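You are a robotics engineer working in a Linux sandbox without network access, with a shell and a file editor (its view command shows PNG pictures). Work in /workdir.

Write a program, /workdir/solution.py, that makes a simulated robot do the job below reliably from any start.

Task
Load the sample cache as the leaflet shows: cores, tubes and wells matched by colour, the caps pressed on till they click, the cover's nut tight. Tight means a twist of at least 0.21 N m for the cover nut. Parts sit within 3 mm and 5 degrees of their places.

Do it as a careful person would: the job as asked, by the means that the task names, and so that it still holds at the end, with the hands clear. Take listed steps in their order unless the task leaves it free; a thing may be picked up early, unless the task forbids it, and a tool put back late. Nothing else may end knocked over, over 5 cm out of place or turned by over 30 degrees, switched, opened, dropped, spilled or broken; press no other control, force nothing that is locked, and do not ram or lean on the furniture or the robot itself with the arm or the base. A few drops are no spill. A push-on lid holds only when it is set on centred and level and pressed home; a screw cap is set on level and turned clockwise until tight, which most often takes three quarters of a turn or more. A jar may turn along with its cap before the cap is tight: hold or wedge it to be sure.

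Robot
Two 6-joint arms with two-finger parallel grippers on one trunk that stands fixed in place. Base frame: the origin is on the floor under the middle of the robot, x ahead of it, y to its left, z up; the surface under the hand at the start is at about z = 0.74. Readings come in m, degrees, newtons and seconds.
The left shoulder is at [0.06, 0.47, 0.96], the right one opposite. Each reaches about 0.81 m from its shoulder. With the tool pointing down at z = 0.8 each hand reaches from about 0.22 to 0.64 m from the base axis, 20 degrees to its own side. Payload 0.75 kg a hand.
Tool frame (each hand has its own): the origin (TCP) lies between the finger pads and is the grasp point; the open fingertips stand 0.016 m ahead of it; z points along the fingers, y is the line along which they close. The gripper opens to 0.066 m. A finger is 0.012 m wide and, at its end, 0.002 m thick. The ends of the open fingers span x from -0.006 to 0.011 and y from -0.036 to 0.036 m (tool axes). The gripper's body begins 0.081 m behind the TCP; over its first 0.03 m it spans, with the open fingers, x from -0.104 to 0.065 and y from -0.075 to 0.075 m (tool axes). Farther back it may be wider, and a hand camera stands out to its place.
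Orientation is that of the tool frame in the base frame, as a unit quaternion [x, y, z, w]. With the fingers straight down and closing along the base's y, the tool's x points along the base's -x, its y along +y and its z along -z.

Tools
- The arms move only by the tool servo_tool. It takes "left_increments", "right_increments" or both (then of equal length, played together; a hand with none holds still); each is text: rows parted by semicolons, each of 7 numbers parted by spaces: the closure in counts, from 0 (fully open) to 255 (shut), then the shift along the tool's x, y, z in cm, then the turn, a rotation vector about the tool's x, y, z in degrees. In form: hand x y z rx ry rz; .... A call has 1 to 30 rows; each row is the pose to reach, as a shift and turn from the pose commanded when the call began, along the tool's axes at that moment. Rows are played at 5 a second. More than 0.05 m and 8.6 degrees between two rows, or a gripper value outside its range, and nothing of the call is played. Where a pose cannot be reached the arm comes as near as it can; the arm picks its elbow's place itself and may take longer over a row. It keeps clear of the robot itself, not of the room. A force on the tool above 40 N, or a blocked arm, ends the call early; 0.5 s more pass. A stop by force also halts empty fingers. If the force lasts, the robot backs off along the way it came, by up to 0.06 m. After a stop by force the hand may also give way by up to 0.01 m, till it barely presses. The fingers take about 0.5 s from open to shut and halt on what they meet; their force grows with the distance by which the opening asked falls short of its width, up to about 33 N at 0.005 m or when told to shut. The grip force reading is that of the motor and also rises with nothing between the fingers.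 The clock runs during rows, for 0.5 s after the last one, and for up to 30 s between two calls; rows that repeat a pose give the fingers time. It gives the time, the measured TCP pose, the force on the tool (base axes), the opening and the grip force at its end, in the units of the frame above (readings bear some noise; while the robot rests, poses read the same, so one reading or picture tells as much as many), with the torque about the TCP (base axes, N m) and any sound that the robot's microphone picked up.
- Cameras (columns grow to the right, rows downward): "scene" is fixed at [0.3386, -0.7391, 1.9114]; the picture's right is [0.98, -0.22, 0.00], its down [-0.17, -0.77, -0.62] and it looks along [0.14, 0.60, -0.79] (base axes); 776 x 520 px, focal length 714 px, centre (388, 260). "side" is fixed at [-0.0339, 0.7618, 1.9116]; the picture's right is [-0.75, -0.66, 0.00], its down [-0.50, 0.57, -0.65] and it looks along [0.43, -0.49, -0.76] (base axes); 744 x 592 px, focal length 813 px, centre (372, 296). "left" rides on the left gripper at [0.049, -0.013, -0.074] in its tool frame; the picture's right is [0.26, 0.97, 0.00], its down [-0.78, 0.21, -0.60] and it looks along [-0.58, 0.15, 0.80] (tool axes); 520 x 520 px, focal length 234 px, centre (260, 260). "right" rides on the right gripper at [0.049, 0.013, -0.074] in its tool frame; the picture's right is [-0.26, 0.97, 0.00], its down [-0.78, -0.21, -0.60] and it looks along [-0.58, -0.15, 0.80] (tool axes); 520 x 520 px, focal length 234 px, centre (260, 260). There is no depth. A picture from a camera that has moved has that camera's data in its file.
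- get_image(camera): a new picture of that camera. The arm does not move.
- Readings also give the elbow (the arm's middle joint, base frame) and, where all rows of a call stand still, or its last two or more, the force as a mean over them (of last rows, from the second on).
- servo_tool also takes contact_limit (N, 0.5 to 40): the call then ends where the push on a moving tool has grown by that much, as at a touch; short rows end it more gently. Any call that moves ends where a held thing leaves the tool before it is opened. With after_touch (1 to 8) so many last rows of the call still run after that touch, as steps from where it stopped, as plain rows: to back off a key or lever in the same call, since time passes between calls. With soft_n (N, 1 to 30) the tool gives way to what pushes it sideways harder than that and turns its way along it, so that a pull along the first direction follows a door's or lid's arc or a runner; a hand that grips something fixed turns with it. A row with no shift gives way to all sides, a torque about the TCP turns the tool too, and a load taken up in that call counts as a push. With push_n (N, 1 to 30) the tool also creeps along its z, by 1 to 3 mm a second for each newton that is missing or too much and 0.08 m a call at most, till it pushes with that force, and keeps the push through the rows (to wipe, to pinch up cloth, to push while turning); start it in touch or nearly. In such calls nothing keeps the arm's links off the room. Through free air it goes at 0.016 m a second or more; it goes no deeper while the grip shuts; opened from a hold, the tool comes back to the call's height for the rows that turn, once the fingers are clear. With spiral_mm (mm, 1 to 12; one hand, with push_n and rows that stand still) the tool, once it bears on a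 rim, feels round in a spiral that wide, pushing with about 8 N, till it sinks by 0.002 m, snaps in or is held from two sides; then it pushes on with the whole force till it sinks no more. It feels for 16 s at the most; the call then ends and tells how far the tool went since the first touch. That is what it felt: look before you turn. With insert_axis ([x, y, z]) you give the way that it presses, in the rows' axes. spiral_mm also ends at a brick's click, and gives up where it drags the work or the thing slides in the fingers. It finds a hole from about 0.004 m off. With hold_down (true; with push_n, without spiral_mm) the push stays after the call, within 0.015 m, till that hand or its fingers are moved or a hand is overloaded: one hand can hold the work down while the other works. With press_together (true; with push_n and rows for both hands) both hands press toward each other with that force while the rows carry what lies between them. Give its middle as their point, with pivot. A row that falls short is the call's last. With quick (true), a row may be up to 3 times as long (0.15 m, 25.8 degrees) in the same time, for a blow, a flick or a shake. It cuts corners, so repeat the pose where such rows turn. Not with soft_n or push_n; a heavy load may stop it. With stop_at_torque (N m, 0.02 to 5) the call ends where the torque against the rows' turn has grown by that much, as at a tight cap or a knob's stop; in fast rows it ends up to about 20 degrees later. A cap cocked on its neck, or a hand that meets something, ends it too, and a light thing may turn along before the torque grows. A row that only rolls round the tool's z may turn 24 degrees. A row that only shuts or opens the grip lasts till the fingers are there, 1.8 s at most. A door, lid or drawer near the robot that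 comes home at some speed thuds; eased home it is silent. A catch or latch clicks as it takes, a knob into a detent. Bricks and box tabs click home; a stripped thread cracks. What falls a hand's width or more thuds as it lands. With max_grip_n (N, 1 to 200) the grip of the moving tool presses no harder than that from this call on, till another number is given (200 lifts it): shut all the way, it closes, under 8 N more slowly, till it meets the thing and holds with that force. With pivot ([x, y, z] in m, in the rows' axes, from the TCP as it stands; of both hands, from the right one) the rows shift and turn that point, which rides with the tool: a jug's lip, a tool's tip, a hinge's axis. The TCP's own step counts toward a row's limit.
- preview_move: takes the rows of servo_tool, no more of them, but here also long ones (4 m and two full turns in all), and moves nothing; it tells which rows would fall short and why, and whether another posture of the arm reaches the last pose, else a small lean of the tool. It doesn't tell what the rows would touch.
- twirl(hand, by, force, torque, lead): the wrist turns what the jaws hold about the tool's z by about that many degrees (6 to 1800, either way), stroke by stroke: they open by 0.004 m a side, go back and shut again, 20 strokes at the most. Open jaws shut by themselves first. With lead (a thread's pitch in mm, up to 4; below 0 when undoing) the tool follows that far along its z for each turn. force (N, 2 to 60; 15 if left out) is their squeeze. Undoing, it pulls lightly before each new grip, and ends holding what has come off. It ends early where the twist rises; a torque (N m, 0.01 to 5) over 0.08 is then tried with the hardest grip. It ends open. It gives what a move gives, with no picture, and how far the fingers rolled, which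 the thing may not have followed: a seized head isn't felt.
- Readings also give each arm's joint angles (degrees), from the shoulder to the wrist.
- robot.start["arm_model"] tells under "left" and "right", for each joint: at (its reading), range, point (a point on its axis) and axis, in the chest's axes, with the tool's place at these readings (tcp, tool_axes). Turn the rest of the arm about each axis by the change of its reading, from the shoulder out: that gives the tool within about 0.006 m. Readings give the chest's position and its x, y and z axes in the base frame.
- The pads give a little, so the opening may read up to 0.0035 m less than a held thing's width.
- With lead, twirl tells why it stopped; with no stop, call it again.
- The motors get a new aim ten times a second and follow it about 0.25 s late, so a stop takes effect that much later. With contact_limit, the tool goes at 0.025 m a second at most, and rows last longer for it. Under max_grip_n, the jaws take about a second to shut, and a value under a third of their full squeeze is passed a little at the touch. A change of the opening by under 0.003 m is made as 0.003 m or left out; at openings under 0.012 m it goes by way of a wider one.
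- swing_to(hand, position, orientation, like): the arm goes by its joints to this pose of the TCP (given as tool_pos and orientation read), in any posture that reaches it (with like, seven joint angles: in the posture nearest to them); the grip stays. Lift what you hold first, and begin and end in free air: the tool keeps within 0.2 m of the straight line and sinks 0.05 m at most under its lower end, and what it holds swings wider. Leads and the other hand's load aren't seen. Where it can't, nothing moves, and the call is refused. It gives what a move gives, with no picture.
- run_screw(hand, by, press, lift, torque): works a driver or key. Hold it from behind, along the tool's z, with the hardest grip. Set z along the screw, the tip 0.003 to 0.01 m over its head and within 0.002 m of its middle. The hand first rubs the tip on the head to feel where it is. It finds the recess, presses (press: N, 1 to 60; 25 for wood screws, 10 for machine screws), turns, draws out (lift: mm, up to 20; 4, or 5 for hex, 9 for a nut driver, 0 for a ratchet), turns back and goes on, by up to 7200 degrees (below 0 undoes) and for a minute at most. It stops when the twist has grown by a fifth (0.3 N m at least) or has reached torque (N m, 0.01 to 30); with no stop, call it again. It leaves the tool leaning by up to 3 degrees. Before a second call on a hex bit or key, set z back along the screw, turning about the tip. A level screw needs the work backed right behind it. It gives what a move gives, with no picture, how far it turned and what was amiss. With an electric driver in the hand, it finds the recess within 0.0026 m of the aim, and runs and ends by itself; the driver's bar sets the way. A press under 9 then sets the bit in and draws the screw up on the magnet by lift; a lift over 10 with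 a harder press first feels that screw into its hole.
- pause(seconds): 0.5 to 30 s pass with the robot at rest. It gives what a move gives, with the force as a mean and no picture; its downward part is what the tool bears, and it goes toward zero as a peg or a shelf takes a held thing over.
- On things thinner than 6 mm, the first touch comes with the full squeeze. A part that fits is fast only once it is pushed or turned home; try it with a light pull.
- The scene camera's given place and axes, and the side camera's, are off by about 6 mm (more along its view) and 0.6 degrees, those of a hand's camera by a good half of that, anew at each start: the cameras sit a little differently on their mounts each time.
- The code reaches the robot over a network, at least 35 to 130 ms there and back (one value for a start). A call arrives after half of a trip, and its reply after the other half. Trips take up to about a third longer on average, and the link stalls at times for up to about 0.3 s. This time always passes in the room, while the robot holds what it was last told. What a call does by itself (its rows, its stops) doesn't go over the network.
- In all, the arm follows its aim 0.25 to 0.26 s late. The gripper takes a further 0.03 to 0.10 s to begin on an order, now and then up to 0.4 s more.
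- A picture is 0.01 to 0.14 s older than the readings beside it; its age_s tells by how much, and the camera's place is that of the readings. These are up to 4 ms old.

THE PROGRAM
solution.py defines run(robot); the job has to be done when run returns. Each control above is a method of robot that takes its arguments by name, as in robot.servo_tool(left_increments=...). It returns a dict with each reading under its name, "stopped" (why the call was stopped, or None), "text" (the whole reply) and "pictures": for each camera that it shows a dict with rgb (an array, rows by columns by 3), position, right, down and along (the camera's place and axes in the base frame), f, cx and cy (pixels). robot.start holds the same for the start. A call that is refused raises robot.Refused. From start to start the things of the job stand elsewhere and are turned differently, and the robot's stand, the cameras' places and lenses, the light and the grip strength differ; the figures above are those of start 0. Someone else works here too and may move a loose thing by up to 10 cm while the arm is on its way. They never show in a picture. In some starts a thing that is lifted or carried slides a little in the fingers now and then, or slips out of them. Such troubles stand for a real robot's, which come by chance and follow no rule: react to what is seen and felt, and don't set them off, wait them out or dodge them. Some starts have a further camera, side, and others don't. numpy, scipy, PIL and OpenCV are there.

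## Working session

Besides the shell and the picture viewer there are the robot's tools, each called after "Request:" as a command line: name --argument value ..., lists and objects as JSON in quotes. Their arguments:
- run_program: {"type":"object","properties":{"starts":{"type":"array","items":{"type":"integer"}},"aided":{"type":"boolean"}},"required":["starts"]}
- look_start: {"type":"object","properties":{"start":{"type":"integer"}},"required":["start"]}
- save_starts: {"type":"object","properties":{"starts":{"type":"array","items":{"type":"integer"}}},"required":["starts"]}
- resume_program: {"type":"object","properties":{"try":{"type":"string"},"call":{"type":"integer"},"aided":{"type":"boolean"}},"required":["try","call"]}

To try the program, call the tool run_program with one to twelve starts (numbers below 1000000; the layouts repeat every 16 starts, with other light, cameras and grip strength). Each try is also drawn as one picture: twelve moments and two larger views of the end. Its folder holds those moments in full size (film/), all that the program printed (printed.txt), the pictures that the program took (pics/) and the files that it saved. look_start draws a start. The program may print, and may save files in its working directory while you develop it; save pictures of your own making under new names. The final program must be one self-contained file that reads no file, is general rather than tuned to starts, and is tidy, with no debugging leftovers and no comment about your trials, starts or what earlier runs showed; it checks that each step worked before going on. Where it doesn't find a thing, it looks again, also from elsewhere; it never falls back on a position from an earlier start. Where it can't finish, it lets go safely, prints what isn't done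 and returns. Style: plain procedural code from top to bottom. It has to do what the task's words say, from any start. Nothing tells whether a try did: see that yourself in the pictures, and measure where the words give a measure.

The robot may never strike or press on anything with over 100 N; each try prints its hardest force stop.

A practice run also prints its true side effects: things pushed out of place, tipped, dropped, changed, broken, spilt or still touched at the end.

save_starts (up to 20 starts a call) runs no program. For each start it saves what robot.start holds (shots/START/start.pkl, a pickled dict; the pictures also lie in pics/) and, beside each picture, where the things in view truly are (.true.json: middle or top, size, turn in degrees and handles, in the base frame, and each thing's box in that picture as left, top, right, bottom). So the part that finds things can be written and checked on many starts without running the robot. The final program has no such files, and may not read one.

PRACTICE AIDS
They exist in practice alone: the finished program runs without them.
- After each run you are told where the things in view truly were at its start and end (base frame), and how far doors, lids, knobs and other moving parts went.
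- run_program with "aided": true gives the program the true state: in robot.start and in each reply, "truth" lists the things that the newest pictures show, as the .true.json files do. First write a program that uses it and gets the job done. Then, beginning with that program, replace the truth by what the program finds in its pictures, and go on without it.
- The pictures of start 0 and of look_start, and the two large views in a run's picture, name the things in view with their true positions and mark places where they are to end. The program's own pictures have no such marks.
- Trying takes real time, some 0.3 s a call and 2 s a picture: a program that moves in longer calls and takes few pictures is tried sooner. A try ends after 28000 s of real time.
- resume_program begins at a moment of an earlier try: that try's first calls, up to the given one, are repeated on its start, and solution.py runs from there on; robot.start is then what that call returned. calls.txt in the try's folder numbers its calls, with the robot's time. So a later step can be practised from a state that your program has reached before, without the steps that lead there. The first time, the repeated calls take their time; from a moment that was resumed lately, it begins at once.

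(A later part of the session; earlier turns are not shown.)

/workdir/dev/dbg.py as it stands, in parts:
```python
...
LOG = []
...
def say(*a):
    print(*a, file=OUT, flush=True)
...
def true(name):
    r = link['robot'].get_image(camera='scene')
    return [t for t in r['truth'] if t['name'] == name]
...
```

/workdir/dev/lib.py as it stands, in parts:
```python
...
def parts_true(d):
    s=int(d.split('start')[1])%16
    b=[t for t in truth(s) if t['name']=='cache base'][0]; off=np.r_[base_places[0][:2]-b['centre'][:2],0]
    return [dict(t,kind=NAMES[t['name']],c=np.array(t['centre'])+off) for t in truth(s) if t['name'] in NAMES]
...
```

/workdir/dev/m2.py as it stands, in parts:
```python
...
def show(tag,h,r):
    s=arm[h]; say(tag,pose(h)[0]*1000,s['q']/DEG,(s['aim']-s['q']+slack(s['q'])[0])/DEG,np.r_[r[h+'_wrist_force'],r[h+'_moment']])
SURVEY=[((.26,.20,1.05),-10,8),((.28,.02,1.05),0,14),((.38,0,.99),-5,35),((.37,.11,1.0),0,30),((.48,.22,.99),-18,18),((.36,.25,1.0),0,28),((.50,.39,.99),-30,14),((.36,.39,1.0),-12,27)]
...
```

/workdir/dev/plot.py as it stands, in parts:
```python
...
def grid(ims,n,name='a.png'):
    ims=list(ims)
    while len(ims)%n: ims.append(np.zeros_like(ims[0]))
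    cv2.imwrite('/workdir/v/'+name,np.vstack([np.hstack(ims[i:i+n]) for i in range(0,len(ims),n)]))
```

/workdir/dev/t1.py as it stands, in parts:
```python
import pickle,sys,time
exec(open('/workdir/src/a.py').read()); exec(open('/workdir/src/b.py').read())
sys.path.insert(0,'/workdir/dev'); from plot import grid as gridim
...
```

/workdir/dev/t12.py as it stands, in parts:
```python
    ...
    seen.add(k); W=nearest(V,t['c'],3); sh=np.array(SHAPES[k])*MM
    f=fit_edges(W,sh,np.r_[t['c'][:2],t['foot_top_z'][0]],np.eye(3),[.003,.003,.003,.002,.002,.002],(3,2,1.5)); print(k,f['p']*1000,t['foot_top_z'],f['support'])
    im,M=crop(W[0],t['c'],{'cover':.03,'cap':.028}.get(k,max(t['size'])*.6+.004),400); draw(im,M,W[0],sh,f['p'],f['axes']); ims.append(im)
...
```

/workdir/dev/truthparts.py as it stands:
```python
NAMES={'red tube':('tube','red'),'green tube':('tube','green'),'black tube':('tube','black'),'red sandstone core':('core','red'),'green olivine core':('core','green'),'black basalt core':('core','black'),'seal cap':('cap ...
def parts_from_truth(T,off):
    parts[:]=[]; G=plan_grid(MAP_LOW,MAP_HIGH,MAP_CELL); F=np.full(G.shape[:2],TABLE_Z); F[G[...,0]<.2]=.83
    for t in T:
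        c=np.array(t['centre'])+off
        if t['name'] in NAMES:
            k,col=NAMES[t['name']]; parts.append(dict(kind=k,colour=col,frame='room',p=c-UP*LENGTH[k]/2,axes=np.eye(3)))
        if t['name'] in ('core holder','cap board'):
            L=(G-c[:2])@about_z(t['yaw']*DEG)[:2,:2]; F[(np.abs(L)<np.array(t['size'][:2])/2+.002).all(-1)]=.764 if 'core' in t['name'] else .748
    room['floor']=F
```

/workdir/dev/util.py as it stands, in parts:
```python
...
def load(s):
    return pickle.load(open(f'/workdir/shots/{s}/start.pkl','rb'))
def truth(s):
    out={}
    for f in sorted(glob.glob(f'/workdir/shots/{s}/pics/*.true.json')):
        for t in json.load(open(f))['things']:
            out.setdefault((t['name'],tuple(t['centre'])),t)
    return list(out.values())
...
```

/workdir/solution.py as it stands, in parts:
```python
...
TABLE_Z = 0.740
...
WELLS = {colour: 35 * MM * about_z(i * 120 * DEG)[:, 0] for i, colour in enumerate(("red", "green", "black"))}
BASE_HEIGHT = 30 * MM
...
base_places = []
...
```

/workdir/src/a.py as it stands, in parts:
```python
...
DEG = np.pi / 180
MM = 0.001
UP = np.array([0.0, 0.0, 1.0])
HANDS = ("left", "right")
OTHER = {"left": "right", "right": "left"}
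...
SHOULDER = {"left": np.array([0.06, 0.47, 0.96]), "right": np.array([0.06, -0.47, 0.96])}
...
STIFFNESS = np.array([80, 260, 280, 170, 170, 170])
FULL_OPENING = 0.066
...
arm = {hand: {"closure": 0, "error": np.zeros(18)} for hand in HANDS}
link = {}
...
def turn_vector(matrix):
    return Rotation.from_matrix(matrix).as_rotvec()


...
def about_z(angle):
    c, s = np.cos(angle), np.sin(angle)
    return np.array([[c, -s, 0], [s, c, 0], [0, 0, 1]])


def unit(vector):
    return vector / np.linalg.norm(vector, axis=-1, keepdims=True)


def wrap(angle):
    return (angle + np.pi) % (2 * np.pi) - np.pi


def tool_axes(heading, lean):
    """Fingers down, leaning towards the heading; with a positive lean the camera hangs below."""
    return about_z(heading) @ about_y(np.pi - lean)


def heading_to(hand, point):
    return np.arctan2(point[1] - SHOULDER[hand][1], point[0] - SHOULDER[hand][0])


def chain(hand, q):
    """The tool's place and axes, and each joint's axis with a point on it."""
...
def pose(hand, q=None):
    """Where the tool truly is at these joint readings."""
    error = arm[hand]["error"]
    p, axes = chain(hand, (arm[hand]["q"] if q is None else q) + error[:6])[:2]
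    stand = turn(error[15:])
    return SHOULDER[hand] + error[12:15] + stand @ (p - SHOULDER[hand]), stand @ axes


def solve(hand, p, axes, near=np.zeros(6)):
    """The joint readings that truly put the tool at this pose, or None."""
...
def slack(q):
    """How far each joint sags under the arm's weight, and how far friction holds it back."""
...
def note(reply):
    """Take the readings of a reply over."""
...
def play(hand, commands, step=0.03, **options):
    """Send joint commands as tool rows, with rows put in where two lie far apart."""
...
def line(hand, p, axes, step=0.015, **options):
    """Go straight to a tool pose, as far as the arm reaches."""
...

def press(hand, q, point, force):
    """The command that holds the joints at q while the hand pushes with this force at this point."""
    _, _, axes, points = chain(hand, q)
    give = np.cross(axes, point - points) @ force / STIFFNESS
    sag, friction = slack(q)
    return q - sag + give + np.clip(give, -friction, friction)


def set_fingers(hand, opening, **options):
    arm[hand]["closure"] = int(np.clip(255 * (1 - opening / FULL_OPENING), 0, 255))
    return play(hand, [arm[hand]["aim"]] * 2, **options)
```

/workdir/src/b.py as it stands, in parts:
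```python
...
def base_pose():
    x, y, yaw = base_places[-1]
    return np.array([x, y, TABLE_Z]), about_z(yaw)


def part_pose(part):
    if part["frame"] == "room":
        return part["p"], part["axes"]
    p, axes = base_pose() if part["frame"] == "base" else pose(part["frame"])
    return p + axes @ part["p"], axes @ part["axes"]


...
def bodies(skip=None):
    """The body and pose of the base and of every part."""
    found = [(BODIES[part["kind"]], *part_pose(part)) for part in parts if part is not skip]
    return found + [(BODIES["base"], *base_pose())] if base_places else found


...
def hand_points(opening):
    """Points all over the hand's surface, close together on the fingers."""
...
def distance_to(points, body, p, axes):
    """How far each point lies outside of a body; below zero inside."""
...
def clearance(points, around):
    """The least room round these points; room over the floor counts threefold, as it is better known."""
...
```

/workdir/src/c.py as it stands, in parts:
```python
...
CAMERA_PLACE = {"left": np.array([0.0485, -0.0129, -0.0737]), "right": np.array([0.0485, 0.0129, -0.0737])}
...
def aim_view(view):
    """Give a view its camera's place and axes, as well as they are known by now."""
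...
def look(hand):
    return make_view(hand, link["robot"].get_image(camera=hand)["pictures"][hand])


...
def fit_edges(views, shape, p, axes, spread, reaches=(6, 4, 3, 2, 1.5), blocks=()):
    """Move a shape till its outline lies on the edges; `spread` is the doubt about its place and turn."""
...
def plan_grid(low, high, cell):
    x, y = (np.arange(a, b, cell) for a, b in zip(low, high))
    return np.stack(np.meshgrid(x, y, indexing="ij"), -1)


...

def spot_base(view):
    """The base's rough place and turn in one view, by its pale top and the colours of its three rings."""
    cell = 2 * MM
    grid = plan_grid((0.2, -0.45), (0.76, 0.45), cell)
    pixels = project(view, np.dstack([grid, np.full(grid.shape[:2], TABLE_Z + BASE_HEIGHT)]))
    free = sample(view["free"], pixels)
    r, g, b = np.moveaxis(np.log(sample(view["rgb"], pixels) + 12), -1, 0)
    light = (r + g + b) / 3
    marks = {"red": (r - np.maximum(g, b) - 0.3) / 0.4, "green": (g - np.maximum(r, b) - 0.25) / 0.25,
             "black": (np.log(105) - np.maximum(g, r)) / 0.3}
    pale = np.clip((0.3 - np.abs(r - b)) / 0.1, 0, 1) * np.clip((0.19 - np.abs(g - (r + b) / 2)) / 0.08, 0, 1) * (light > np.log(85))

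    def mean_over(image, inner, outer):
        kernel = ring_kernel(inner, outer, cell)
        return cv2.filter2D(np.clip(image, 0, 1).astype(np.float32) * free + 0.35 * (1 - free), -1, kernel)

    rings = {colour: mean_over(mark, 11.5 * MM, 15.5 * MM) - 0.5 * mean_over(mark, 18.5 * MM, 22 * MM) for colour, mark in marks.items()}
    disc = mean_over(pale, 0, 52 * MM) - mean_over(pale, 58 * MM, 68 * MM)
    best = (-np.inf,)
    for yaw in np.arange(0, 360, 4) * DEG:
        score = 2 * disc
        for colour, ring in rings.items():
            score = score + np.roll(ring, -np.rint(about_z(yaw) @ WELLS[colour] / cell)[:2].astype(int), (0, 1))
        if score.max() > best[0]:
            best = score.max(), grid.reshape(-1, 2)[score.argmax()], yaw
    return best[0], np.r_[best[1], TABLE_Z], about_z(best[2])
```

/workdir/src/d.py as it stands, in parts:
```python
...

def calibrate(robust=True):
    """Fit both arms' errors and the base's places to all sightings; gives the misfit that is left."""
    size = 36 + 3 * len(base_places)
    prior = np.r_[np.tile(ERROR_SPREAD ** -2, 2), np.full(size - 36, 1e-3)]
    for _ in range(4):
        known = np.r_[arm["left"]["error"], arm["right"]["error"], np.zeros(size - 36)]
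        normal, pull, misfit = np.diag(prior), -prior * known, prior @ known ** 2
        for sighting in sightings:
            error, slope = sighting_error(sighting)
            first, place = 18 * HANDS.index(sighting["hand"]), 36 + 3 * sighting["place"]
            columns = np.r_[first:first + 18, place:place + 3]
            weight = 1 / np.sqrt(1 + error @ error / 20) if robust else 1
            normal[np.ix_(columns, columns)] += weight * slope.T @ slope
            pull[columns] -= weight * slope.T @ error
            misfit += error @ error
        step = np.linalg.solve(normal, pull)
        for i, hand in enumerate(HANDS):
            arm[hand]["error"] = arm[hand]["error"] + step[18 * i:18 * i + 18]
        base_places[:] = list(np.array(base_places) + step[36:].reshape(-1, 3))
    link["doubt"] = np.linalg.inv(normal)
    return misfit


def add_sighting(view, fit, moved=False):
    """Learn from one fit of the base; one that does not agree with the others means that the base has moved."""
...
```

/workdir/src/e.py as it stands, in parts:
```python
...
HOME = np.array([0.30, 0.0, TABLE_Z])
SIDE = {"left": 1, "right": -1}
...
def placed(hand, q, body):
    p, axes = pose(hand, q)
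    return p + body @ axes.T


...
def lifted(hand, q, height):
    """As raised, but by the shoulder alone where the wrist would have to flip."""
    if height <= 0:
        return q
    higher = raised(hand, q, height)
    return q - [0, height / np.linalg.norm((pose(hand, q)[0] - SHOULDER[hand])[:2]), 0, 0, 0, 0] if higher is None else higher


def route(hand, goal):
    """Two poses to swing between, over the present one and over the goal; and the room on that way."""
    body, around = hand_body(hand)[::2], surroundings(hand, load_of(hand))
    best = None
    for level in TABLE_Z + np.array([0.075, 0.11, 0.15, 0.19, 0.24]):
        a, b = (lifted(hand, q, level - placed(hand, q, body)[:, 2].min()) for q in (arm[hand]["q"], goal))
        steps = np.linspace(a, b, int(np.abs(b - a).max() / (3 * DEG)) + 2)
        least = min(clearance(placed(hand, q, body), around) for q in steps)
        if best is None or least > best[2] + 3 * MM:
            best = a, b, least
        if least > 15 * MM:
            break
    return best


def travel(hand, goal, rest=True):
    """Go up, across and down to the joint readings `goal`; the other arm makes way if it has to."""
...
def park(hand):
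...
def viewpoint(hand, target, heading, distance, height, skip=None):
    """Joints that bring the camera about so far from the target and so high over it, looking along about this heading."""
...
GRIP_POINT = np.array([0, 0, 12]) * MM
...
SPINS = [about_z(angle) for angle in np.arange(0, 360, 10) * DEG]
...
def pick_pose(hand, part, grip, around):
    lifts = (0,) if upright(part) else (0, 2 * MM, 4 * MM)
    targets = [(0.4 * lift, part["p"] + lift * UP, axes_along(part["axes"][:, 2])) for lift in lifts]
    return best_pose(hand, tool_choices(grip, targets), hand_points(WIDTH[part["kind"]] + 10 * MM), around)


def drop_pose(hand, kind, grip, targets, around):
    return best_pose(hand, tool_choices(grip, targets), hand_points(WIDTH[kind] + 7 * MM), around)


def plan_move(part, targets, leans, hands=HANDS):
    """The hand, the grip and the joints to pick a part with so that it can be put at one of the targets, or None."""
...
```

```bash
cd /workdir; python3 - <<'E'
c=open('src/c.py').read()
i=c.index('def spot_base')
c=c.replace('''    """The base's rough place and turn in one view, by its pale top and the colours of its three rings."""''','''    """The likeliest rough poses of the base in one view, by its pale top and the colours of its three rings."""''')
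c=c[:c.index("    best = (-np.inf,)")]+'''    yaws = np.arange(0, 360, 5) * DEG
    scores = np.array([2 * disc + sum(np.roll(ring, -np.rint(about_z(yaw) @ WELLS[colour] / cell)[:2].astype(int), (0, 1))
                                      for colour, ring in rings.items()) for yaw in yaws])
    best = scores.max(0) * (free > 0.5)
    peaks = np.argwhere(best == ndimage.maximum_filter(best, 9))
    peaks = sorted(map(tuple, peaks), key=lambda peak: -best[peak])[:3]
    return [(np.r_[grid[peak], TABLE_Z], about_z(yaws[scores[(slice(None), *peak)].argmax()])) for peak in peaks]
'''
open('src/c.py','w').write(c)
d=open('src/d.py').read()
d+='''

def fit_base(view, p, axes, reaches):
    blocks = [(BODIES[part["kind"]][-1:], p + axes @ part["p"], axes @ part["axes"]) for part in parts if part["frame"] == "base"]
    blocks += [(BODIES[part["kind"]][-1:], *part_pose(part)) for part in parts if part["frame"] in HANDS]
    fit = fit_edges([view], SHAPES["base"], p, axes, [0.02] * 3 + [0.1] * 3, reaches, blocks)
    return fit if fit["support"] > 0.68 and fit["count"] > 90 and fit["axes"][2, 2] > 0.99 else None


def see_base(view, moved=False, search=True):
    """Look for the base in a view, first where it was; tells whether it is in there."""
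    fit = fit_base(view, *base_pose(), (5, 3, 2, 1.5, 1.5)) if base_places else None
    if fit is None and search:
        fits = (fit_base(view, p, axes, (9, 6, 4, 3, 2, 1.5, 1.5)) for p, axes in spot_base(view))
        fit = next((fit for fit in fits if fit), None)
    if fit:
        add_sighting(view, fit, moved)
    return fit is not None
'''
open('src/d.py','w').write(d)
E
cat > src/g.py <<'E'


# ---------------------------------------------------------------- the base

# Camera places (for the left hand; mirrored for the right) with the hand's heading and lean, to see all of the table.
SURVEY = (((0.26, 0.20, 1.05), -10, 8), ((0.28, 0.02, 1.05), 0, 14), ((0.38, 0, 0.99), -5, 35), ((0.37, 0.11, 1.0), 0, 30),
          ((0.48, 0.22, 0.99), -18, 18), ((0.36, 0.25, 1.0), 0, 28), ((0.50, 0.39, 0.99), -30, 14), ((0.36, 0.39, 1.0), -12, 27))
# Heading, lean and roll of the hand for the looks at the base that calibrate an arm.
CALIBRATION = ((0, 0, 0), (50, 30, 0), (0, 15, -90), (0, 30, -155), (0, 55, 0), (-50, 30, 0), (0, 15, 140))


def survey(hand):
    """Pictures of this hand's half of the table."""
    park(OTHER[hand])
    views = []
    for eye, heading, lean in SURVEY:
        axes = tool_axes(SIDE[hand] * heading * DEG, lean * DEG)
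        q = solve(hand, np.array(eye) * [1, SIDE[hand], 1] - axes @ CAMERA_PLACE[hand], axes)
        if q is not None:
            travel(hand, q)
            views.append(look(hand))
            see_base(views[-1])
    return views


def calibrate_arm(hand):
    park(OTHER[hand])
    for heading, lean, roll in CALIBRATION:
        top = base_pose()[0] + BASE_HEIGHT * UP
        axes = tool_axes(heading_to(hand, top) + SIDE[hand] * heading * DEG, lean * DEG) @ about_z(SIDE[hand] * roll * DEG)
        q = solve(hand, top - (0.145 + 0.0006 * lean) * axes[:, 2], axes)
        if q is not None:
            travel(hand, q)
            see_base(look(hand))


def look_from(hand, target, swerve=0.0, distance=0.09, height=0.15, skip=None):
    """A view of the target from a place that the hand can get to, or None."""
    q = viewpoint(hand, target, heading_to(hand, target) + swerve, distance, height, skip)
    if q is None:
        return None
    travel(hand, q)
    return look(hand)


def nearer_hand(p):
    return "left" if p[1] > 0 else "right"


def find_base(hand, moved=False):
    """Look at the base afresh, and from farther off and with the other hand if it is not where it was."""
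    for looker, swerve, far in ((hand, 0, 1), (hand, 0.6, 1.7), (OTHER[hand], 0, 1.7), (hand, -0.6, 1.7)):
        view = look_from(looker, base_pose()[0] + 0.05 * UP, swerve, 0.1 * far, 0.15 * far)
        if view and see_base(view, moved):
            return True
    return False


def drag_way():
    """Points from the base to its home, over bare table and clear of the parts."""
    start = base_pose()[0]
    rim = 0.054 * np.array([spin[:, 0] for spin in SPINS])
    loose = [(BODIES[part["kind"]], *part_pose(part)) for part in parts if part["frame"] == "room"]
    gap = ndimage.distance_transform_edt(room["floor"] < TABLE_Z + 4 * MM) * MAP_CELL
    best = (-np.inf,)
    for bend in plan_grid((0.3, -0.2), (0.52, 0.26), 0.02).reshape(-1, 2):
        way = np.array([start, np.r_[bend, TABLE_Z], HOME])
        points = np.vstack([np.linspace(a, b, 14) for a, b in zip(way, way[1:])])[:, None] + rim
        cells = np.rint((points[..., :2] - MAP_LOW) / MAP_CELL).astype(int)
        least = gap[cells[..., 0], cells[..., 1]].min(1)
        for solid in loose:
            if np.linalg.norm(points[:, 0] - solid[1], axis=1).min() < 0.2:
                least = np.minimum(least, distance_to(points + 0.01 * UP, *solid).min(1))
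        score = np.minimum(least, 0.02).mean() + np.minimum(least[2:], 0.015).min() - 0.04 * np.linalg.norm(np.diff(way, axis=0), axis=1).sum()
        if score > best[0]:
            best = score, way
    way = best[1]
    return [start] + [p for a, b in zip(way, way[1:]) if np.linalg.norm(b - a) > 0.005
                      for p in np.linspace(a, b, int(np.linalg.norm(b - a) / 0.03) + 2)[1:]]


def drag_plan(way):
    """The hand and its joints along the way that hold the stud as low as there is room."""
    body, best = hand_points(0.02), (-np.inf, None, None)
    loose = [(BODIES[part["kind"]], *part_pose(part)) for part in parts if part["frame"] == "room"]
    for hand in HANDS:
        for height in (0.06, 0.075, 0.09, 0.105):
            for swerve in np.array([0, 20, -20, 40, -40]) * DEG:
                path = []
                for p in way:
                    lean = np.interp(np.linalg.norm((p - SHOULDER[hand])[:2]), [0.56, 0.73], [20, 45]) * DEG
                    axes = tool_axes(heading_to(hand, p) + swerve, lean)
                    path.append(solve(hand, p + height * UP + 2 * MM * axes[:, 2], axes))
                cost = 0.1 * height + 2 * MM * abs(swerve) + 0.02 * np.linalg.norm(way[0] - SHOULDER[hand])
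                if all(q is not None for q in path) and 0.008 - cost > best[0]:
                    least = min(0.008, clearance(placed(hand, path[0], body), (bodies(), None)) + 2 * MM,
                                *(clearance(placed(hand, q, body), (loose, None)) for q in path[1:]))
                    if least - cost > best[0]:
                        best = least - cost, hand, path
    return best[1:]


def drag_base():
    """Take the base by its stud and slide it towards its home, where both hands reach it from above."""
    way = drag_way()
    hand, path = drag_plan(way)
    if hand is None:
        return
    park(OTHER[hand])
    travel(hand, lifted(hand, path[0], 0.085))
    if not see_base(look(hand)) or np.linalg.norm(base_pose()[0] - way[0]) > 4 * MM:
        find_base(hand)
        return
    set_fingers(hand, 0.024)
    line(hand, *pose(hand, path[0]), step=0.012)
    set_fingers(hand, 0)
    lag = np.zeros(6)
    for q, last, p in zip(path[1:], way, way[1:]):
        if not 5 * MM < arm[hand]["opening"] < 11 * MM:
            break
        force = DRAG[0] * unit(p - last) + DRAG[1] * UP
        stopped = play(hand, [press(hand, q, pose(hand, q)[0], force, q - arm[hand]["q"]) + lag] * 2, step=0.008)["stopped"]
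        lag[0] += 0.6 * (q - arm[hand]["q"])[0]
        say('   drag', (pose(hand)[0] - pose(hand, q)[0]) / MM, lag[0] / DEG, arm[hand]["opening"], LOG[-1][3][hand + '_wrist_force'])
        if stopped:
            break
    relax(hand)
    p = pose(hand)[0]
    base_places.append(np.r_[p[:2], base_places[-1][2]])
    set_fingers(hand, 0.024)
    rise(hand, TABLE_Z + 0.155 - p[2])
    set_fingers(hand, FULL_OPENING)
    find_base(hand, True)


def base_at_home():
    for _ in range(5):
        if np.linalg.norm(base_pose()[0] - HOME) < 0.025:
            return True
        drag_base()
    return np.linalg.norm(base_pose()[0] - HOME) < 0.05
E
python3 - <<'E'
a=open('/workdir/src/a.py').read()
a=a[:a.index('def press(')]+'''def press(hand, q, point, force, way=None):
    """The command that takes the joints to q, the given way, while the hand pushes with this force at this point."""
    _, _, axes, points = chain(hand, q)
    give = np.cross(axes, point - points) @ force / STIFFNESS
    sag, friction = slack(q)
    return q - sag + give + np.clip(give if way is None else way, -friction, friction)


def relax(hand):
    """Stay where the hand is, without pushing."""
    q = arm[hand]["q"]
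    return play(hand, [q - slack(q)[0]] * 2, step=0.008)


'''+a[a.index('def set_fingers'):]
open('/workdir/src/a.py','w').write(a)
e=open('/workdir/src/e.py').read()
e=e.replace('''def route(hand, goal):''','''def rise(hand, height, step=0.015):
    return line(hand, *pose(hand, lifted(hand, arm[hand]["q"], height)), step=step)


def route(hand, goal):''')
open('/workdir/src/e.py','w').write(e)
d=open('/workdir/src/d.py').read()
d=d.replace("np.full(size - 36, 1e-3)","np.full(size - 36, 1e-3)").replace("def calibrate(robust=True):","def calibrate():").replace(" if robust else 1","").replace('''; gives the misfit that is left."""''','''."""''').replace("normal, pull, misfit = np.diag(prior), -prior * known, prior @ known ** 2","normal, pull = np.diag(prior), -prior * known").replace("            misfit += error @ error\n","").replace("    return misfit\n","")
open('/workdir/src/d.py','w').write(d)
E
cat > dev/m3.py <<'E'
exec(open('/workdir/dev/truthparts.py').read())
DRAG=(10,5)
def tr(part):
    T=link['robot'].get_image(camera='scene')['truth']; p,R=part_pose(part); c=p+R[:,2]*LENGTH[part['kind']]/2
    C=[t for t in T if NAMES.get(t['name'])==(part['kind'],part['colour'])]; B=[t for t in T if t['name']=='cache base']
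    if not C: return 'unseen'
    t=min(C,key=lambda t:np.linalg.norm(t['centre']-c+link['off'])); s='truth %s tilt %s z %s'%((t['centre']+link['off']-c)/MM,t['tilt'],t['foot_top_z'])
    if B: s+=' base %s %s'%((B[0]['centre']+link['off']-base_pose()[0])[:2]/MM,B[0]['yaw'])
    return s
def refit(part,views,spread):
    p,R=part_pose(part); blocks=[(b[-1:] if len(b)>1 and b[0,2]<.052 else b,x,y) for b,x,y in bodies(part)]
    f=fit_edges([aim_view(v) for v in views],SHAPES[part['kind']],p,R,spread,(8,5,3,2,1.5,1.5),blocks)
    say('  refit',(f['p']-p)/MM,f['axes'][:2,2]/DEG,f['count'],round(f['support'],2)); put(part,part['frame'],f['p'],f['axes']); return f
def seat(part):
    w=WELLS[part['well']] if part.get('well') else np.zeros(3)
    z,mouth,drops={'tube':(SEAT,32.5,(1,5,10,15)),'core':(SEAT+3,SEAT+70.4,(32,38,44)),'cap':(SEAT+54,SEAT+70.4,(0,)),'spacer':(32,125,(5,15,25,35)),'cover':(93.3,125,(0,)),'nut':(122,125,(0,))}[part['kind']]
    b,R=base_pose(); p=b+R@w+z*MM*UP
    return p,TABLE_Z+mouth*MM,[((d-drops[0])*.1*MM,p+d*MM*UP,np.eye(3)) for d in drops]
SEAT=7
def off(hand,q):
    r=LOG[-1][3]; return 'off %s %s F %s'%((pose(hand)[0]-pose(hand,q)[0])/MM,turn_vector(pose(hand)[1]@pose(hand,q)[1].T)/DEG,r[hand+'_wrist_force'])
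def do(part):
    kind=part['kind']; say('==',kind,part['colour'],'call',link['robot'].n)
    plan=plan_move(part,seat(part)[2],[0] if kind=='nut' else range(-45,50,5)); hand=plan['hand']
    mid=part['p']+UP*LENGTH[kind]*.6
    v1=look_from(hand,mid,.6*SIDE[hand],.08,.12,part); travel(hand,lifted(hand,plan['q'],.045)); v2=look(hand)
    refit(part,[v for v in (v1,v2) if v],[.005,.005,.001]+[DEG if kind!='cover' else 8*DEG]*3)
    s,q=pick_pose(hand,part,plan['grip'],(bodies(part),None)); set_fingers(hand,WIDTH[kind]+.01)
    line(hand,*pose(hand,lifted(hand,q,.025))); line(hand,*pose(hand,q),step=.008); say('  down',hand,q/DEG,off(hand,q))
    set_fingers(hand,0); say('  shut',arm[hand]['opening'],off(hand,q)); put(part,hand,part['p'],part['axes'])
    rise(hand,.03,.008); say('  up',arm[hand]['opening'],part['p']/MM)
    p,mouth,targets=seat(part); s,q=drop_pose(hand,kind,part,targets,(bodies(part),None))
    def foot(q): a,R=pose(hand,q); return a+R@part['p']
    travel(hand,lifted(hand,q,mouth+.012-foot(q)[2])); o=OTHER[hand]
    y=pose(hand)[1][:,1]; hd=np.arctan2(y[1],y[0]); mid=part_pose(part)[0]
    sw=wrap(2*(hd-heading_to(o,mid)))/2
    v1=look_from(o,mid,sw,.18,.11,part); v2=look(hand); say('  sw',round(sw/DEG),arm[o]['q']/DEG)
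    a=v1 and see_base(v1,True,False); b=see_base(v2,not a,False); say('  base',a,b,(base_places[-1]-base_places[-2])/[MM,MM,DEG])
    R=pose(hand)[1]; g=pose(hand)[0]+R@GRIP_POINT; S=np.zeros((6,6)); S[:3,:3]=R*[.003,.001,.003]; S[3:,3:]=R*np.array([1,5,1])*DEG; S[:3,3:]=np.cross(S[3:,3:].T,mid-g).T
    refit(part,[v for v in (v1,v2) if v],S); say('  ',tr(part))
    p,mouth,targets=seat(part); Rp=part_pose(part)[1]; spin=about_z(np.arctan2(Rp[1,0]-Rp[0,1],Rp[0,0]+Rp[1,1])); R=spin@part['axes'].T
    def at(z): return np.r_[p[:2],z]-R@part['p'],R
    zend=foot(q)[2]
    line(hand,*at(mouth+.003),step=.005); say('  mouth',off(hand,solve(hand,*at(mouth+.003))))
    if kind=='nut': return hand,at,mouth
    if kind=='cap':
        for z in (.004,.008,.012): line(hand,*at(mouth-z),step=.003); say('  in',z,off(hand,solve(hand,*at(mouth-z))))
        for F in (5,10,15,20,25,30):
            a=part_pose(part)[0]; q=solve(hand,*at(a[2])); r=play(hand,[press(hand,q,pose(hand)[0]+pose(hand)[1]@GRIP_POINT,-F*UP)]*3,step=.003)
            say('  press',F,round((mouth-part_pose(part)[0][2])/MM,1),off(hand,q),arm[hand]['opening'])
            if 'click' in r['text']: break
        relax(hand)
    else:
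        line(hand,*at(mouth-.007),step=.004); say('  in',off(hand,solve(hand,*at(mouth-.007))))
        line(hand,*at(zend),step=.008); say('  end',round((zend-p[2])/MM),off(hand,solve(hand,*at(zend))))
    set_fingers(hand,WIDTH[kind]+.007); put(part,'base',p,np.eye(3)); rise(hand,.035); set_fingers(hand,.066); say('  ',tr(part))
def main():
    T=link['robot'].start['truth']; parts_from_truth(T,0); keep=parts[:]; parts[:]=[]
    b=[t for t in T if t['name']=='cache base'][0]
    for h in HANDS: park(h)
    survey('right'); survey('left'); link['off']=np.r_[base_pose()[0][:2]-b['centre'][:2],0]; parts_from_truth(T,link['off']); say('off',link['off']/MM,len(sightings),len(base_places))
    base_at_home(); say(base_places[-1])
    for h in HANDS: calibrate_arm(h)
    say(len(sightings),len(base_places)); o=link['off']; link['off']=np.r_[base_pose()[0][:2]-true('cache base')[0]['centre'][:2],0]; say('off',link['off']/MM)
    for part in parts: part['p']=part['p']+link['off']-o
    wells=list(COLOURS)
    for kind in ('tube','core','cap','spacer','cover','nut'):
        for part in [p for p in parts if p['kind']==kind]:
            if kind in ('tube','core','cap'): part['well']=part['colour'] or wells.pop()
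            r=do(part)
    hand,at,mouth=r
    for z in (.002,.005): line(hand,*at(mouth-z),step=.002); say('  in',z,off(hand,solve(hand,*at(mouth-z))))
    park(OTHER[hand])
    for i in range(4):
        r=note(link['robot'].twirl(hand=hand,by=720,force=15,torque=.3,lead=1.25)); say(pose(hand)[0]/MM,r[hand+'_moment'],tr(part))
        if r['stopped']: break
E
./build.sh m3.py; python3 -c "
exec(open('dev/lib.py').read())
for s in (4,7,14,20,23,30):
    import util; S=util.load(s); print(s,len(truth(s)),'side' in S['pictures'])"
```

```text
1050 solution.py
4 16 True
7 16 True
14 16 True
20 15 True
23 16 True
30 16 True
```

Request:
run_program --starts '[23,4]' --aided true

```text
start 23: the program ran to its end; ended at 400 s after 300 calls; force stops 0; side effects: none; picture: runs/010_start23/film.png
truly, at the start (base frame, m): cache base middle [0.59, 0.069, 0.803], turned -89.0 degrees; black tube middle [0.61, 0.321, 0.783], turned -156.0 degrees; black basalt core middle [0.506, 0.241, 0.777], turned 85.0 degrees; red tube middle [0.572, 0.235, 0.783], turned 85.0 degrees; red sandstone core middle [0.501, 0.187, 0.777], turned 85.0 degrees; green tube middle [0.567, 0.18, 0.783], turned 85.0 degrees; green olivine core middle [0.511, 0.296, 0.777], turned 85.0 degrees; brass spacer middle [0.628, -0.068, 0.778], turned -116.0 degrees; cache cover middle [0.592, -0.222, 0.756], turned -69.0 degrees; seal cap middle [0.453, -0.027, 0.752], turned 87.0 degrees; seal cap middle [0.503, -0.104, 0.76], turned -176.0 degrees; seal cap middle [0.481, -0.171, 0.76], turned -143.0 degrees; cover nut middle [0.493, -0.245, 0.756], turned 90.0 degrees; core holder middle [0.539, 0.238, 0.752], turned -95.0 degrees; cap board middle [0.558, -0.155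, 0.753], turned -90.0 degrees; blue t-shirt middle [0.54, 0.461, 0.769], its own corners (two of the hem, then the upper outer ends) [[0.641, 0.413, 0.742], [0.543, 0.524, 0.741], [0.543, 0.503, 0.76], [0.576, 0.381, 0.741]], the middle of its top edge [0.472, 0.483, 0.745], 21% lying open
truly, at the end (base frame, m): cache base middle [0.293, -0.01, 0.803], turned -50.0 degrees; black tube middle [0.281, 0.012, 0.782], turned -57.0 degrees; black basalt core middle [0.318, 0.012, 0.777], turned 31.0 degrees; red tube middle [0.242, 0.06, 0.775], turned 89.0 degrees; red sandstone core middle [0.231, 0.028, 0.746], turned 120.0 degrees; green tube middle [0.299, -0.044, 0.783], turned 41.0 degrees; green olivine core middle [0.292, -0.022, 0.801], turned 82.0 degrees; brass spacer middle [0.628, -0.068, 0.778], turned -116.0 degrees; cache cover middle [0.592, -0.222, 0.756], turned -69.0 degrees; seal cap middle [0.453, -0.027, 0.752], turned 87.0 degrees; seal cap middle [0.503, -0.104, 0.76], turned -176.0 degrees; seal cap middle [0.481, -0.171, 0.76], turned -143.0 degrees; cover nut middle [0.493, -0.245, 0.756], turned 90.0 degrees; cap board middle [0.558, -0.155, 0.753], turned -90.0 degrees; core holder middle [0.538, 0.239, 0.752], turned -96.0 degrees; orange shorts middle [0.773, 0.091, 0.767], its own corners (two of the hem, then the upper outer ends) [[0.773, 0.137, 0.742], [0.771, 0.038, 0.741], [0.764, 0.033, 0.773], [0.717, 0.045, 0.741]], the middle of its top edge [0.783, 0.008, 0.77], 27% lying open
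^^^^^^^^^^^^^^^^^^^^^^^^^^^^^^^^^^^^^^^^^^^^^^^^^^^^^^^^^^^^^^^^^^^^^^^^^^
                                        like=np.insert(q * JOINT_SIGN[hand] / DEG, 2, 0).tolist()))
                                        ^^^^^^^^^^^^^^^^^^^^^^^^^^^^^^^^^^^^^^^^^^^^^^^^^^^^^^^^^^
  File "solution.py", line 954, in call
    r = getattr(s.robot, name)(**kw); s.n += 1
           ~~~~~~~~~~~~^^
Refused: it found no way there; nothing moved

start 4: the program ran to its end; ended at 350 s after 300 calls; force stops 0; side effects: cache cap0 is still touched; picture: runs/010_start4/film.png
truly, at the start (base frame, m): cache base middle [0.588, 0.054, 0.803], turned 174.0 degrees; black tube middle [0.576, 0.302, 0.783], turned 92.0 degrees; black basalt core middle [0.512, 0.245, 0.777], turned 92.0 degrees; red tube middle [0.634, 0.306, 0.775], turned -64.0 degrees; red sandstone core middle [0.514, 0.19, 0.777], turned 92.0 degrees; green tube middle [0.58, 0.192, 0.783], turned 92.0 degrees; green olivine core middle [0.51, 0.3, 0.777], turned 92.0 degrees; brass spacer middle [0.666, -0.05, 0.77], turned 150.0 degrees; cache cover middle [0.587, -0.225, 0.756], turned 78.0 degrees; seal cap middle [0.534, -0.087, 0.76], turned -5.0 degrees; seal cap middle [0.487, -0.102, 0.76], turned 103.0 degrees; seal cap middle [0.482, -0.174, 0.76], turned -105.0 degrees; cover nut middle [0.493, -0.245, 0.756], turned 90.0 degrees; core holder middle [0.545, 0.246, 0.752], turned -88.0 degrees; cap board middle [0.558, -0.155, 0.753], turned -90.0 degrees; blue t-shirt middle [0.54, 0.46, 0.769], its own corners (two of the hem, then the upper outer ends) [[0.642, 0.412, 0.742], [0.543, 0.524, 0.741], [0.543, 0.503, 0.76], [0.576, 0.381, 0.741]], the middle of its top edge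 [0.472, 0.483, 0.745], 21% lying open
truly, at the end (base frame, m): cache base middle [0.302, 0.003, 0.803], turned -175.0 degrees; black tube middle [0.305, -0.032, 0.783], turned 40.0 degrees; black basalt core middle [0.306, -0.032, 0.799], turned 42.0 degrees; red tube middle [0.331, 0.023, 0.783], turned -154.0 degrees; red sandstone core middle [0.331, 0.024, 0.799], turned 38.0 degrees; green tube middle [0.271, 0.018, 0.783], turned 62.0 degrees; green olivine core middle [0.271, 0.018, 0.799], turned 89.0 degrees; brass spacer middle [0.666, -0.05, 0.77], turned 150.0 degrees; cache cover middle [0.587, -0.225, 0.756], turned 78.0 degrees; seal cap middle [0.535, -0.088, 0.828], turned -4.0 degrees; seal cap middle [0.487, -0.102, 0.76], turned 103.0 degrees; seal cap middle [0.482, -0.174, 0.76], turned -106.0 degrees; cover nut middle [0.493, -0.245, 0.756], turned 90.0 degrees; cap board middle [0.558, -0.155, 0.753], turned -90.0 degrees; orange shorts middle [0.773, 0.091, 0.767], its own corners (two of the hem, then the upper outer ends) [[0.773, 0.137, 0.742], [0.771, 0.037, 0.741], [0.764, 0.033, 0.773], [0.717, 0.045, 0.741]], the middle of its top edge [0.783, 0.008, 0.77], 27% lying open; cache leaflet middle [0.8, -0.275, 0.873], turned -92.0 degrees
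^^^^^^^^^^^^^^^^^^^^^^^^^^^^^^^^^^^^^^^^^^^^^^^^^^^^^^^^^^^^^^^^^^^^^^^^^^
                                        like=np.insert(q * JOINT_SIGN[hand] / DEG, 2, 0).tolist()))
                                        ^^^^^^^^^^^^^^^^^^^^^^^^^^^^^^^^^^^^^^^^^^^^^^^^^^^^^^^^^^
  File "solution.py", line 954, in call
    r = getattr(s.robot, name)(**kw); s.n += 1
           ~~~~~~~~~~~~^^
Refused: it found no way there; nothing moved
```

```bash
cd /workdir; cut -c1-210 runs/010_start4/out.txt | head -130
```

```text
off [-3.12 -3.88  0.  ] 9 1
   drag [ 8.74 10.41  0.29] -0.6852861903069275 0.0077 [16.9, -3.4, -7.9]
   drag [-2.33 -0.73  0.31] -0.5840088345128003 0.0077 [12.9, 0.0, -6.8]
   drag [-4.18 -4.3   0.38] -0.19537431843867129 0.0077 [16.0, -7.3, -8.8]
   drag [-2.95 -2.85  0.33] 0.0045914041930319475 0.0077 [13.1, -4.6, -7.9]
   drag [8.45 7.89 0.62] -0.5978414035254754 0.0077 [14.7, -1.1, -8.0]
   drag [-4.88 -3.62  0.84] -0.22486846827156165 0.0077 [12.6, -3.7, -7.6]
   drag [-5.88 -4.62  0.64] 0.24789616176281595 0.0077 [13.5, -7.8, -7.4]
   drag [ 3.89 -0.65  0.96] 0.0775142895404872 0.0077 [14.1, -6.3, -7.4]
   drag [-0.44 -0.83  0.86] 0.16438761175389327 0.0077 [11.5, -5.1, -7.0]
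   drag [-0.97 -0.95  1.24] 0.30290837301477264 0.0077 [11.9, -6.0, -7.7]
[0.3 0.  0.6]
25 3
off [ 0.33 -2.28  0.  ]
== tube black call 118
  refit [-0.06  1.9  -0.94] [-0.18 -0.4 ] 264 0.68
  down left [-18.35  39.97  78.14   0.31  50.8    6.09] off [ 0.21  0.87 -0.07] [0.13 0.02 0.04] F [2.0, -0.5, 1.9]
  shut 0.0185 off [-0.19  0.17 -0.87] [0.15 0.13 0.04] F [-3.4, 2.1, 3.2]
  up 0.0185 [ 9.02 -0.17 65.78]
  sw -46 [ 87.92  12.24 116.41 -40.59  52.14 102.38]
  base True True [-0.01 -0.13 -0.01]
  refit [-0.01  0.43  1.44] [0.16 0.21] 167 0.65
   truth [ 0.2  -0.3  -0.49] tilt 0 z [0.784, 0.855] base [0.05 0.03] -175.0
  mouth off [ 0.62  0.43 -0.94] [-0.07 -0.07  0.12] F [-2.6, 6.9, 0.5]
  in off [-0.09  0.33 -0.23] [-0.17 -0.04 -0.25] F [1.8, -0.4, 1.8]
  end 2 off [ 0.15  0.31 -0.11] [ 0.2  -0.16 -0.11] F [0.5, -0.6, 2.2]
   truth [ 0.13 -0.1   0.8 ] tilt 0 z [0.748, 0.818] base [0.05 0.03] -175.0
== tube red call 145
  refit [-1.1   0.62  0.68] [-0.17  0.6 ] 319 0.6
  down left [-16.59  51.27  57.69   1.23  59.62  -3.92] off [-0.43 -0.39 -1.12] [ 0.03 -0.05 -0.31] F [-1.0, 0.3, 1.2]
  shut 0.0187 off [-0.73 -0.4  -1.31] [ 0.04  0.07 -0.31] F [-4.5, 0.8, 2.1]
  up 0.0187 [ 8.7   0.53 65.38]
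  sw -75 [ 86.21  43.85  61.82 -29.72  84.98 107.07]
  base True True [0.07 0.18 0.01]
  refit [0.35 0.41 0.04] [-0.67  0.13] 171 0.69
   truth [ 0.48 -0.35 -0.68] tilt 1 z [0.783, 0.853] base [ 0.03 -0.29] -175.0
  mouth off [ 0.7   0.49 -0.05] [-0.09 -0.19 -0.03] F [-3.6, 5.2, 1.3]
  in off [-0.21  0.48 -0.43] [-0.14 -0.11  0.09] F [0.6, -1.1, 1.6]
  end 1 off [-0.16  0.43  0.05] [-0.21 -0.05 -0.02] F [-0.3, -0.1, 4.7]
   truth [ 0.3  -0.27  0.8 ] tilt 0 z [0.748, 0.818] base [ 0.03 -0.29] -175.0
== tube green call 173
  refit [-2.23  1.53  0.48] [0.72 0.11] 249 0.73
  down left [-28.51  49.56  59.27   0.16  60.65   2.09] off [-0.21  0.03  0.06] [ 0.07 -0.06  0.03] F [0.4, -1.0, 2.2]
  shut 0.0187 off [-0.31 -0.1  -0.12] [0.01 0.2  0.04] F [-3.0, 1.2, 2.7]
  up 0.0187 [ 9.19  0.35 66.51]
  sw -38 [ 89.38  11.07 118.1  -42.13  44.8   93.21]
  base True True [-0.02 -0.    0.08]
  refit [ 1.16 -0.6  -0.71] [-0.71 -0.52] 183 0.73
   truth [-0.21 -0.17  0.34] tilt 1 z [0.782, 0.853] base [ 0.11 -0.28] -175.0
  mouth off [-0.35  0.53 -0.66] [ 0.24 -0.04 -0.14] F [0.3, -1.0, 1.8]
  in off [ 0.06  0.13 -0.73] [ 0.2   0.1  -0.12] F [0.4, -0.7, 1.9]
  end 0 off [-0.02  0.26  0.04] [ 0.16 -0.02  0.2 ] F [-0.7, -0.1, 5.0]
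   truth [-0.2  -0.14  0.8 ] tilt 0 z [0.748, 0.818] base [ 0.11 -0.28] -175.0
== core black call 200
  refit [-0.92  0.87 -0.81] [-0.18  0.02] 124 0.81
  down left [-27.33  34.47  90.6    1.45  43.63  -2.16] off [-0.27  1.19 -1.22] [ 0.11  0.05 -0.02] F [-0.9, 1.6, 2.4]
  shut 0.0107 off [-0.47  1.   -1.42] [ 0.11  0.05 -0.02] F [-2.1, 0.9, 2.9]
  up 0.0107 [ 6.8  -0.76 56.06]
  sw -47 [ 88.39   8.18 112.07 -36.44  59.24  96.64]
  base True True [-0.06 -0.04  0.06]
  refit [0.38 0.2  1.38] [0.13 1.22] 82 0.78
   truth [ 0.73 -1.03 -0.6 ] tilt 1 z [0.829, 0.887] base [ 0.17 -0.26] -175.0
  mouth off [ 0.43  0.52 -0.44] [ 0.12 -0.02 -0.05] F [-3.4, 7.1, -0.4]
  in off [-0.17 -0.07 -0.34] [ 0.13 -0.03 -0.01] F [0.7, -0.8, 1.8]
  end 39 off [-0.29  0.26 -0.41] [ 0.15 -0.06  0.07] F [0.2, -0.8, 2.1]
   truth [ 1.15 -0.39 20.  ] tilt 0 z [0.77, 0.828] base [ 0.17 -0.26] -175.0
== core red call 228
  refit [-2.16  1.2  -0.22] [-0.02  0.01] 127 0.8
  down left [-32.23  38.94  81.87   0.24  48.05   3.38] off [-0.68  0.23 -0.42] [ 0.31 -0.05 -0.14] F [-0.6, 0.9, 2.8]
  shut 0.0105 off [-0.68  0.18 -0.98] [0.01 0.29 0.29] F [-2.9, 1.9, 2.0]
  up 0.0105 [ 6.93  0.41 56.48]
  sw -67 [ 86.64  33.    72.69 -30.91  80.61 100.78]
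  base True True [-0.03 -0.05 -0.22]
  refit [-0.25 -0.07  1.18] [0.24 1.43] 82 0.88
   truth [ 0.8  -1.01 -1.17] tilt 0 z [0.828, 0.886] base [ 0.21 -0.17] -175.0
  mouth off [0.28 1.03 0.08] [ 0.21 -0.13  0.1 ] F [-4.3, 6.4, -0.9]
  in off [-0.03  0.73 -1.1 ] [ 0.14 -0.06  0.14] F [0.1, -1.4, 1.0]
  end 39 off [-0.14 -0.28 -0.45] [-0.17  0.06 -0.12] F [-0.3, -1.6, 1.8]
   truth [ 0.44  0.9  20.  ] tilt 0 z [0.77, 0.828] base [ 0.21 -0.17] -175.0
== core green call 255
  refit [-2.53  1.87  0.04] [ 0.34 -0.14] 129 0.76
  down left [-21.37  30.8   97.24   1.15  41.23  -0.84] off [-0.79  0.21 -0.2 ] [-0.04 -0.09  0.16] F [0.9, -0.6, 2.1]
  shut 0.0107 off [-1.01  0.93 -0.9 ] [ 0.22 -0.03  0.04] F [0.7, 0.3, 4.1]
  up 0.0107 [ 6.52 -0.71 56.63]
  sw -48 [ 92.24  12.82 105.35 -35.32  60.08  93.59]
  base True False [-0.3  -0.08  0.57]
  refit [1.02 0.21 0.75] [ 7.4  -3.96] 51 0.9
   truth [ 1.42  0.14 -1.52] tilt 10 z [0.941, 1.001] base [ 0.53 -0.09] -175.0
  mouth off [ 0.65  0.28 -0.04] [0.2  0.32 0.17] F [-2.4, 5.9, -0.1]
  in off [ 0.21  0.25 -1.15] [-0.06  0.1   0.07] F [-1.0, 1.0, 1.2]
  end 39 off [ 0.37  0.43 -0.49] [-0.04 -0.05 -0.07] F [0.6, -1.6, 2.7]
   truth [ 1.32  0.27 20.  ] tilt 0 z [0.77, 0.828] base [ 0.53 -0.09] -175.0
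== cap None call 286
  refit [ 0.05  1.43 -0.27] [-0.39 -0.24] 195 0.82
  down right [37.49 58.9  49.79  2.94 62.15  5.88] off [-0.09 -0.49 -0.55] [-0.04  0.04 -0.19] F [0.9, 0.6, 2.0]
  shut 0.022 off [-0.15 -1.29 -1.63] [-0.3   0.08 -0.1 ] F [-4.5, -3.1, 3.5]
  up 0.022 [ 0.52  1.09 20.2 ]
Traceback (most recent call last):
  File "solution.py", line 969, in run
    main()
    ~~~~^^
  File "solution.py", line 1044, in main
    r=do(part)
  File "solution.py", line 1008, in do
    travel(hand,lifted(hand,q,mouth+.012-foot(q)[2])); o=OTHER[hand]
    ~~~~~~^^^^^^^^^^^^^^^^^^^^^^^^^^^^^^^^^^^^^^^^^^^
  File "solution.py", line 684, in travel
    if not swing(hand, b, rest and b is goal):
           ~~~~~^^^^^^^^^^^^^^^^^^^^^^^^^^^^^
  File "solution.py", line 184, in swing
    reply = note(link["robot"].swing_to(hand=hand, position=p.tolist(), orientation=Rotation.from_matrix(axes).as_quat().tolist(),
                 ~~~~~~~~~~~~~~~~~~~~~~^^^^^^^^^^^^^^^^^^^^^^^^^^^^^^^^^^^^^^^^^^^^^^^^^^^^^^^^^^^^^^^^^^^^^^^^^^^^^^^^^^^^^^^^^^^
  File "solution.py", line 954, in call
    r = getattr(s.robot, name)(**kw); s.n += 1
Refused: it found no way there; nothing moved

calls 299 real 444
```

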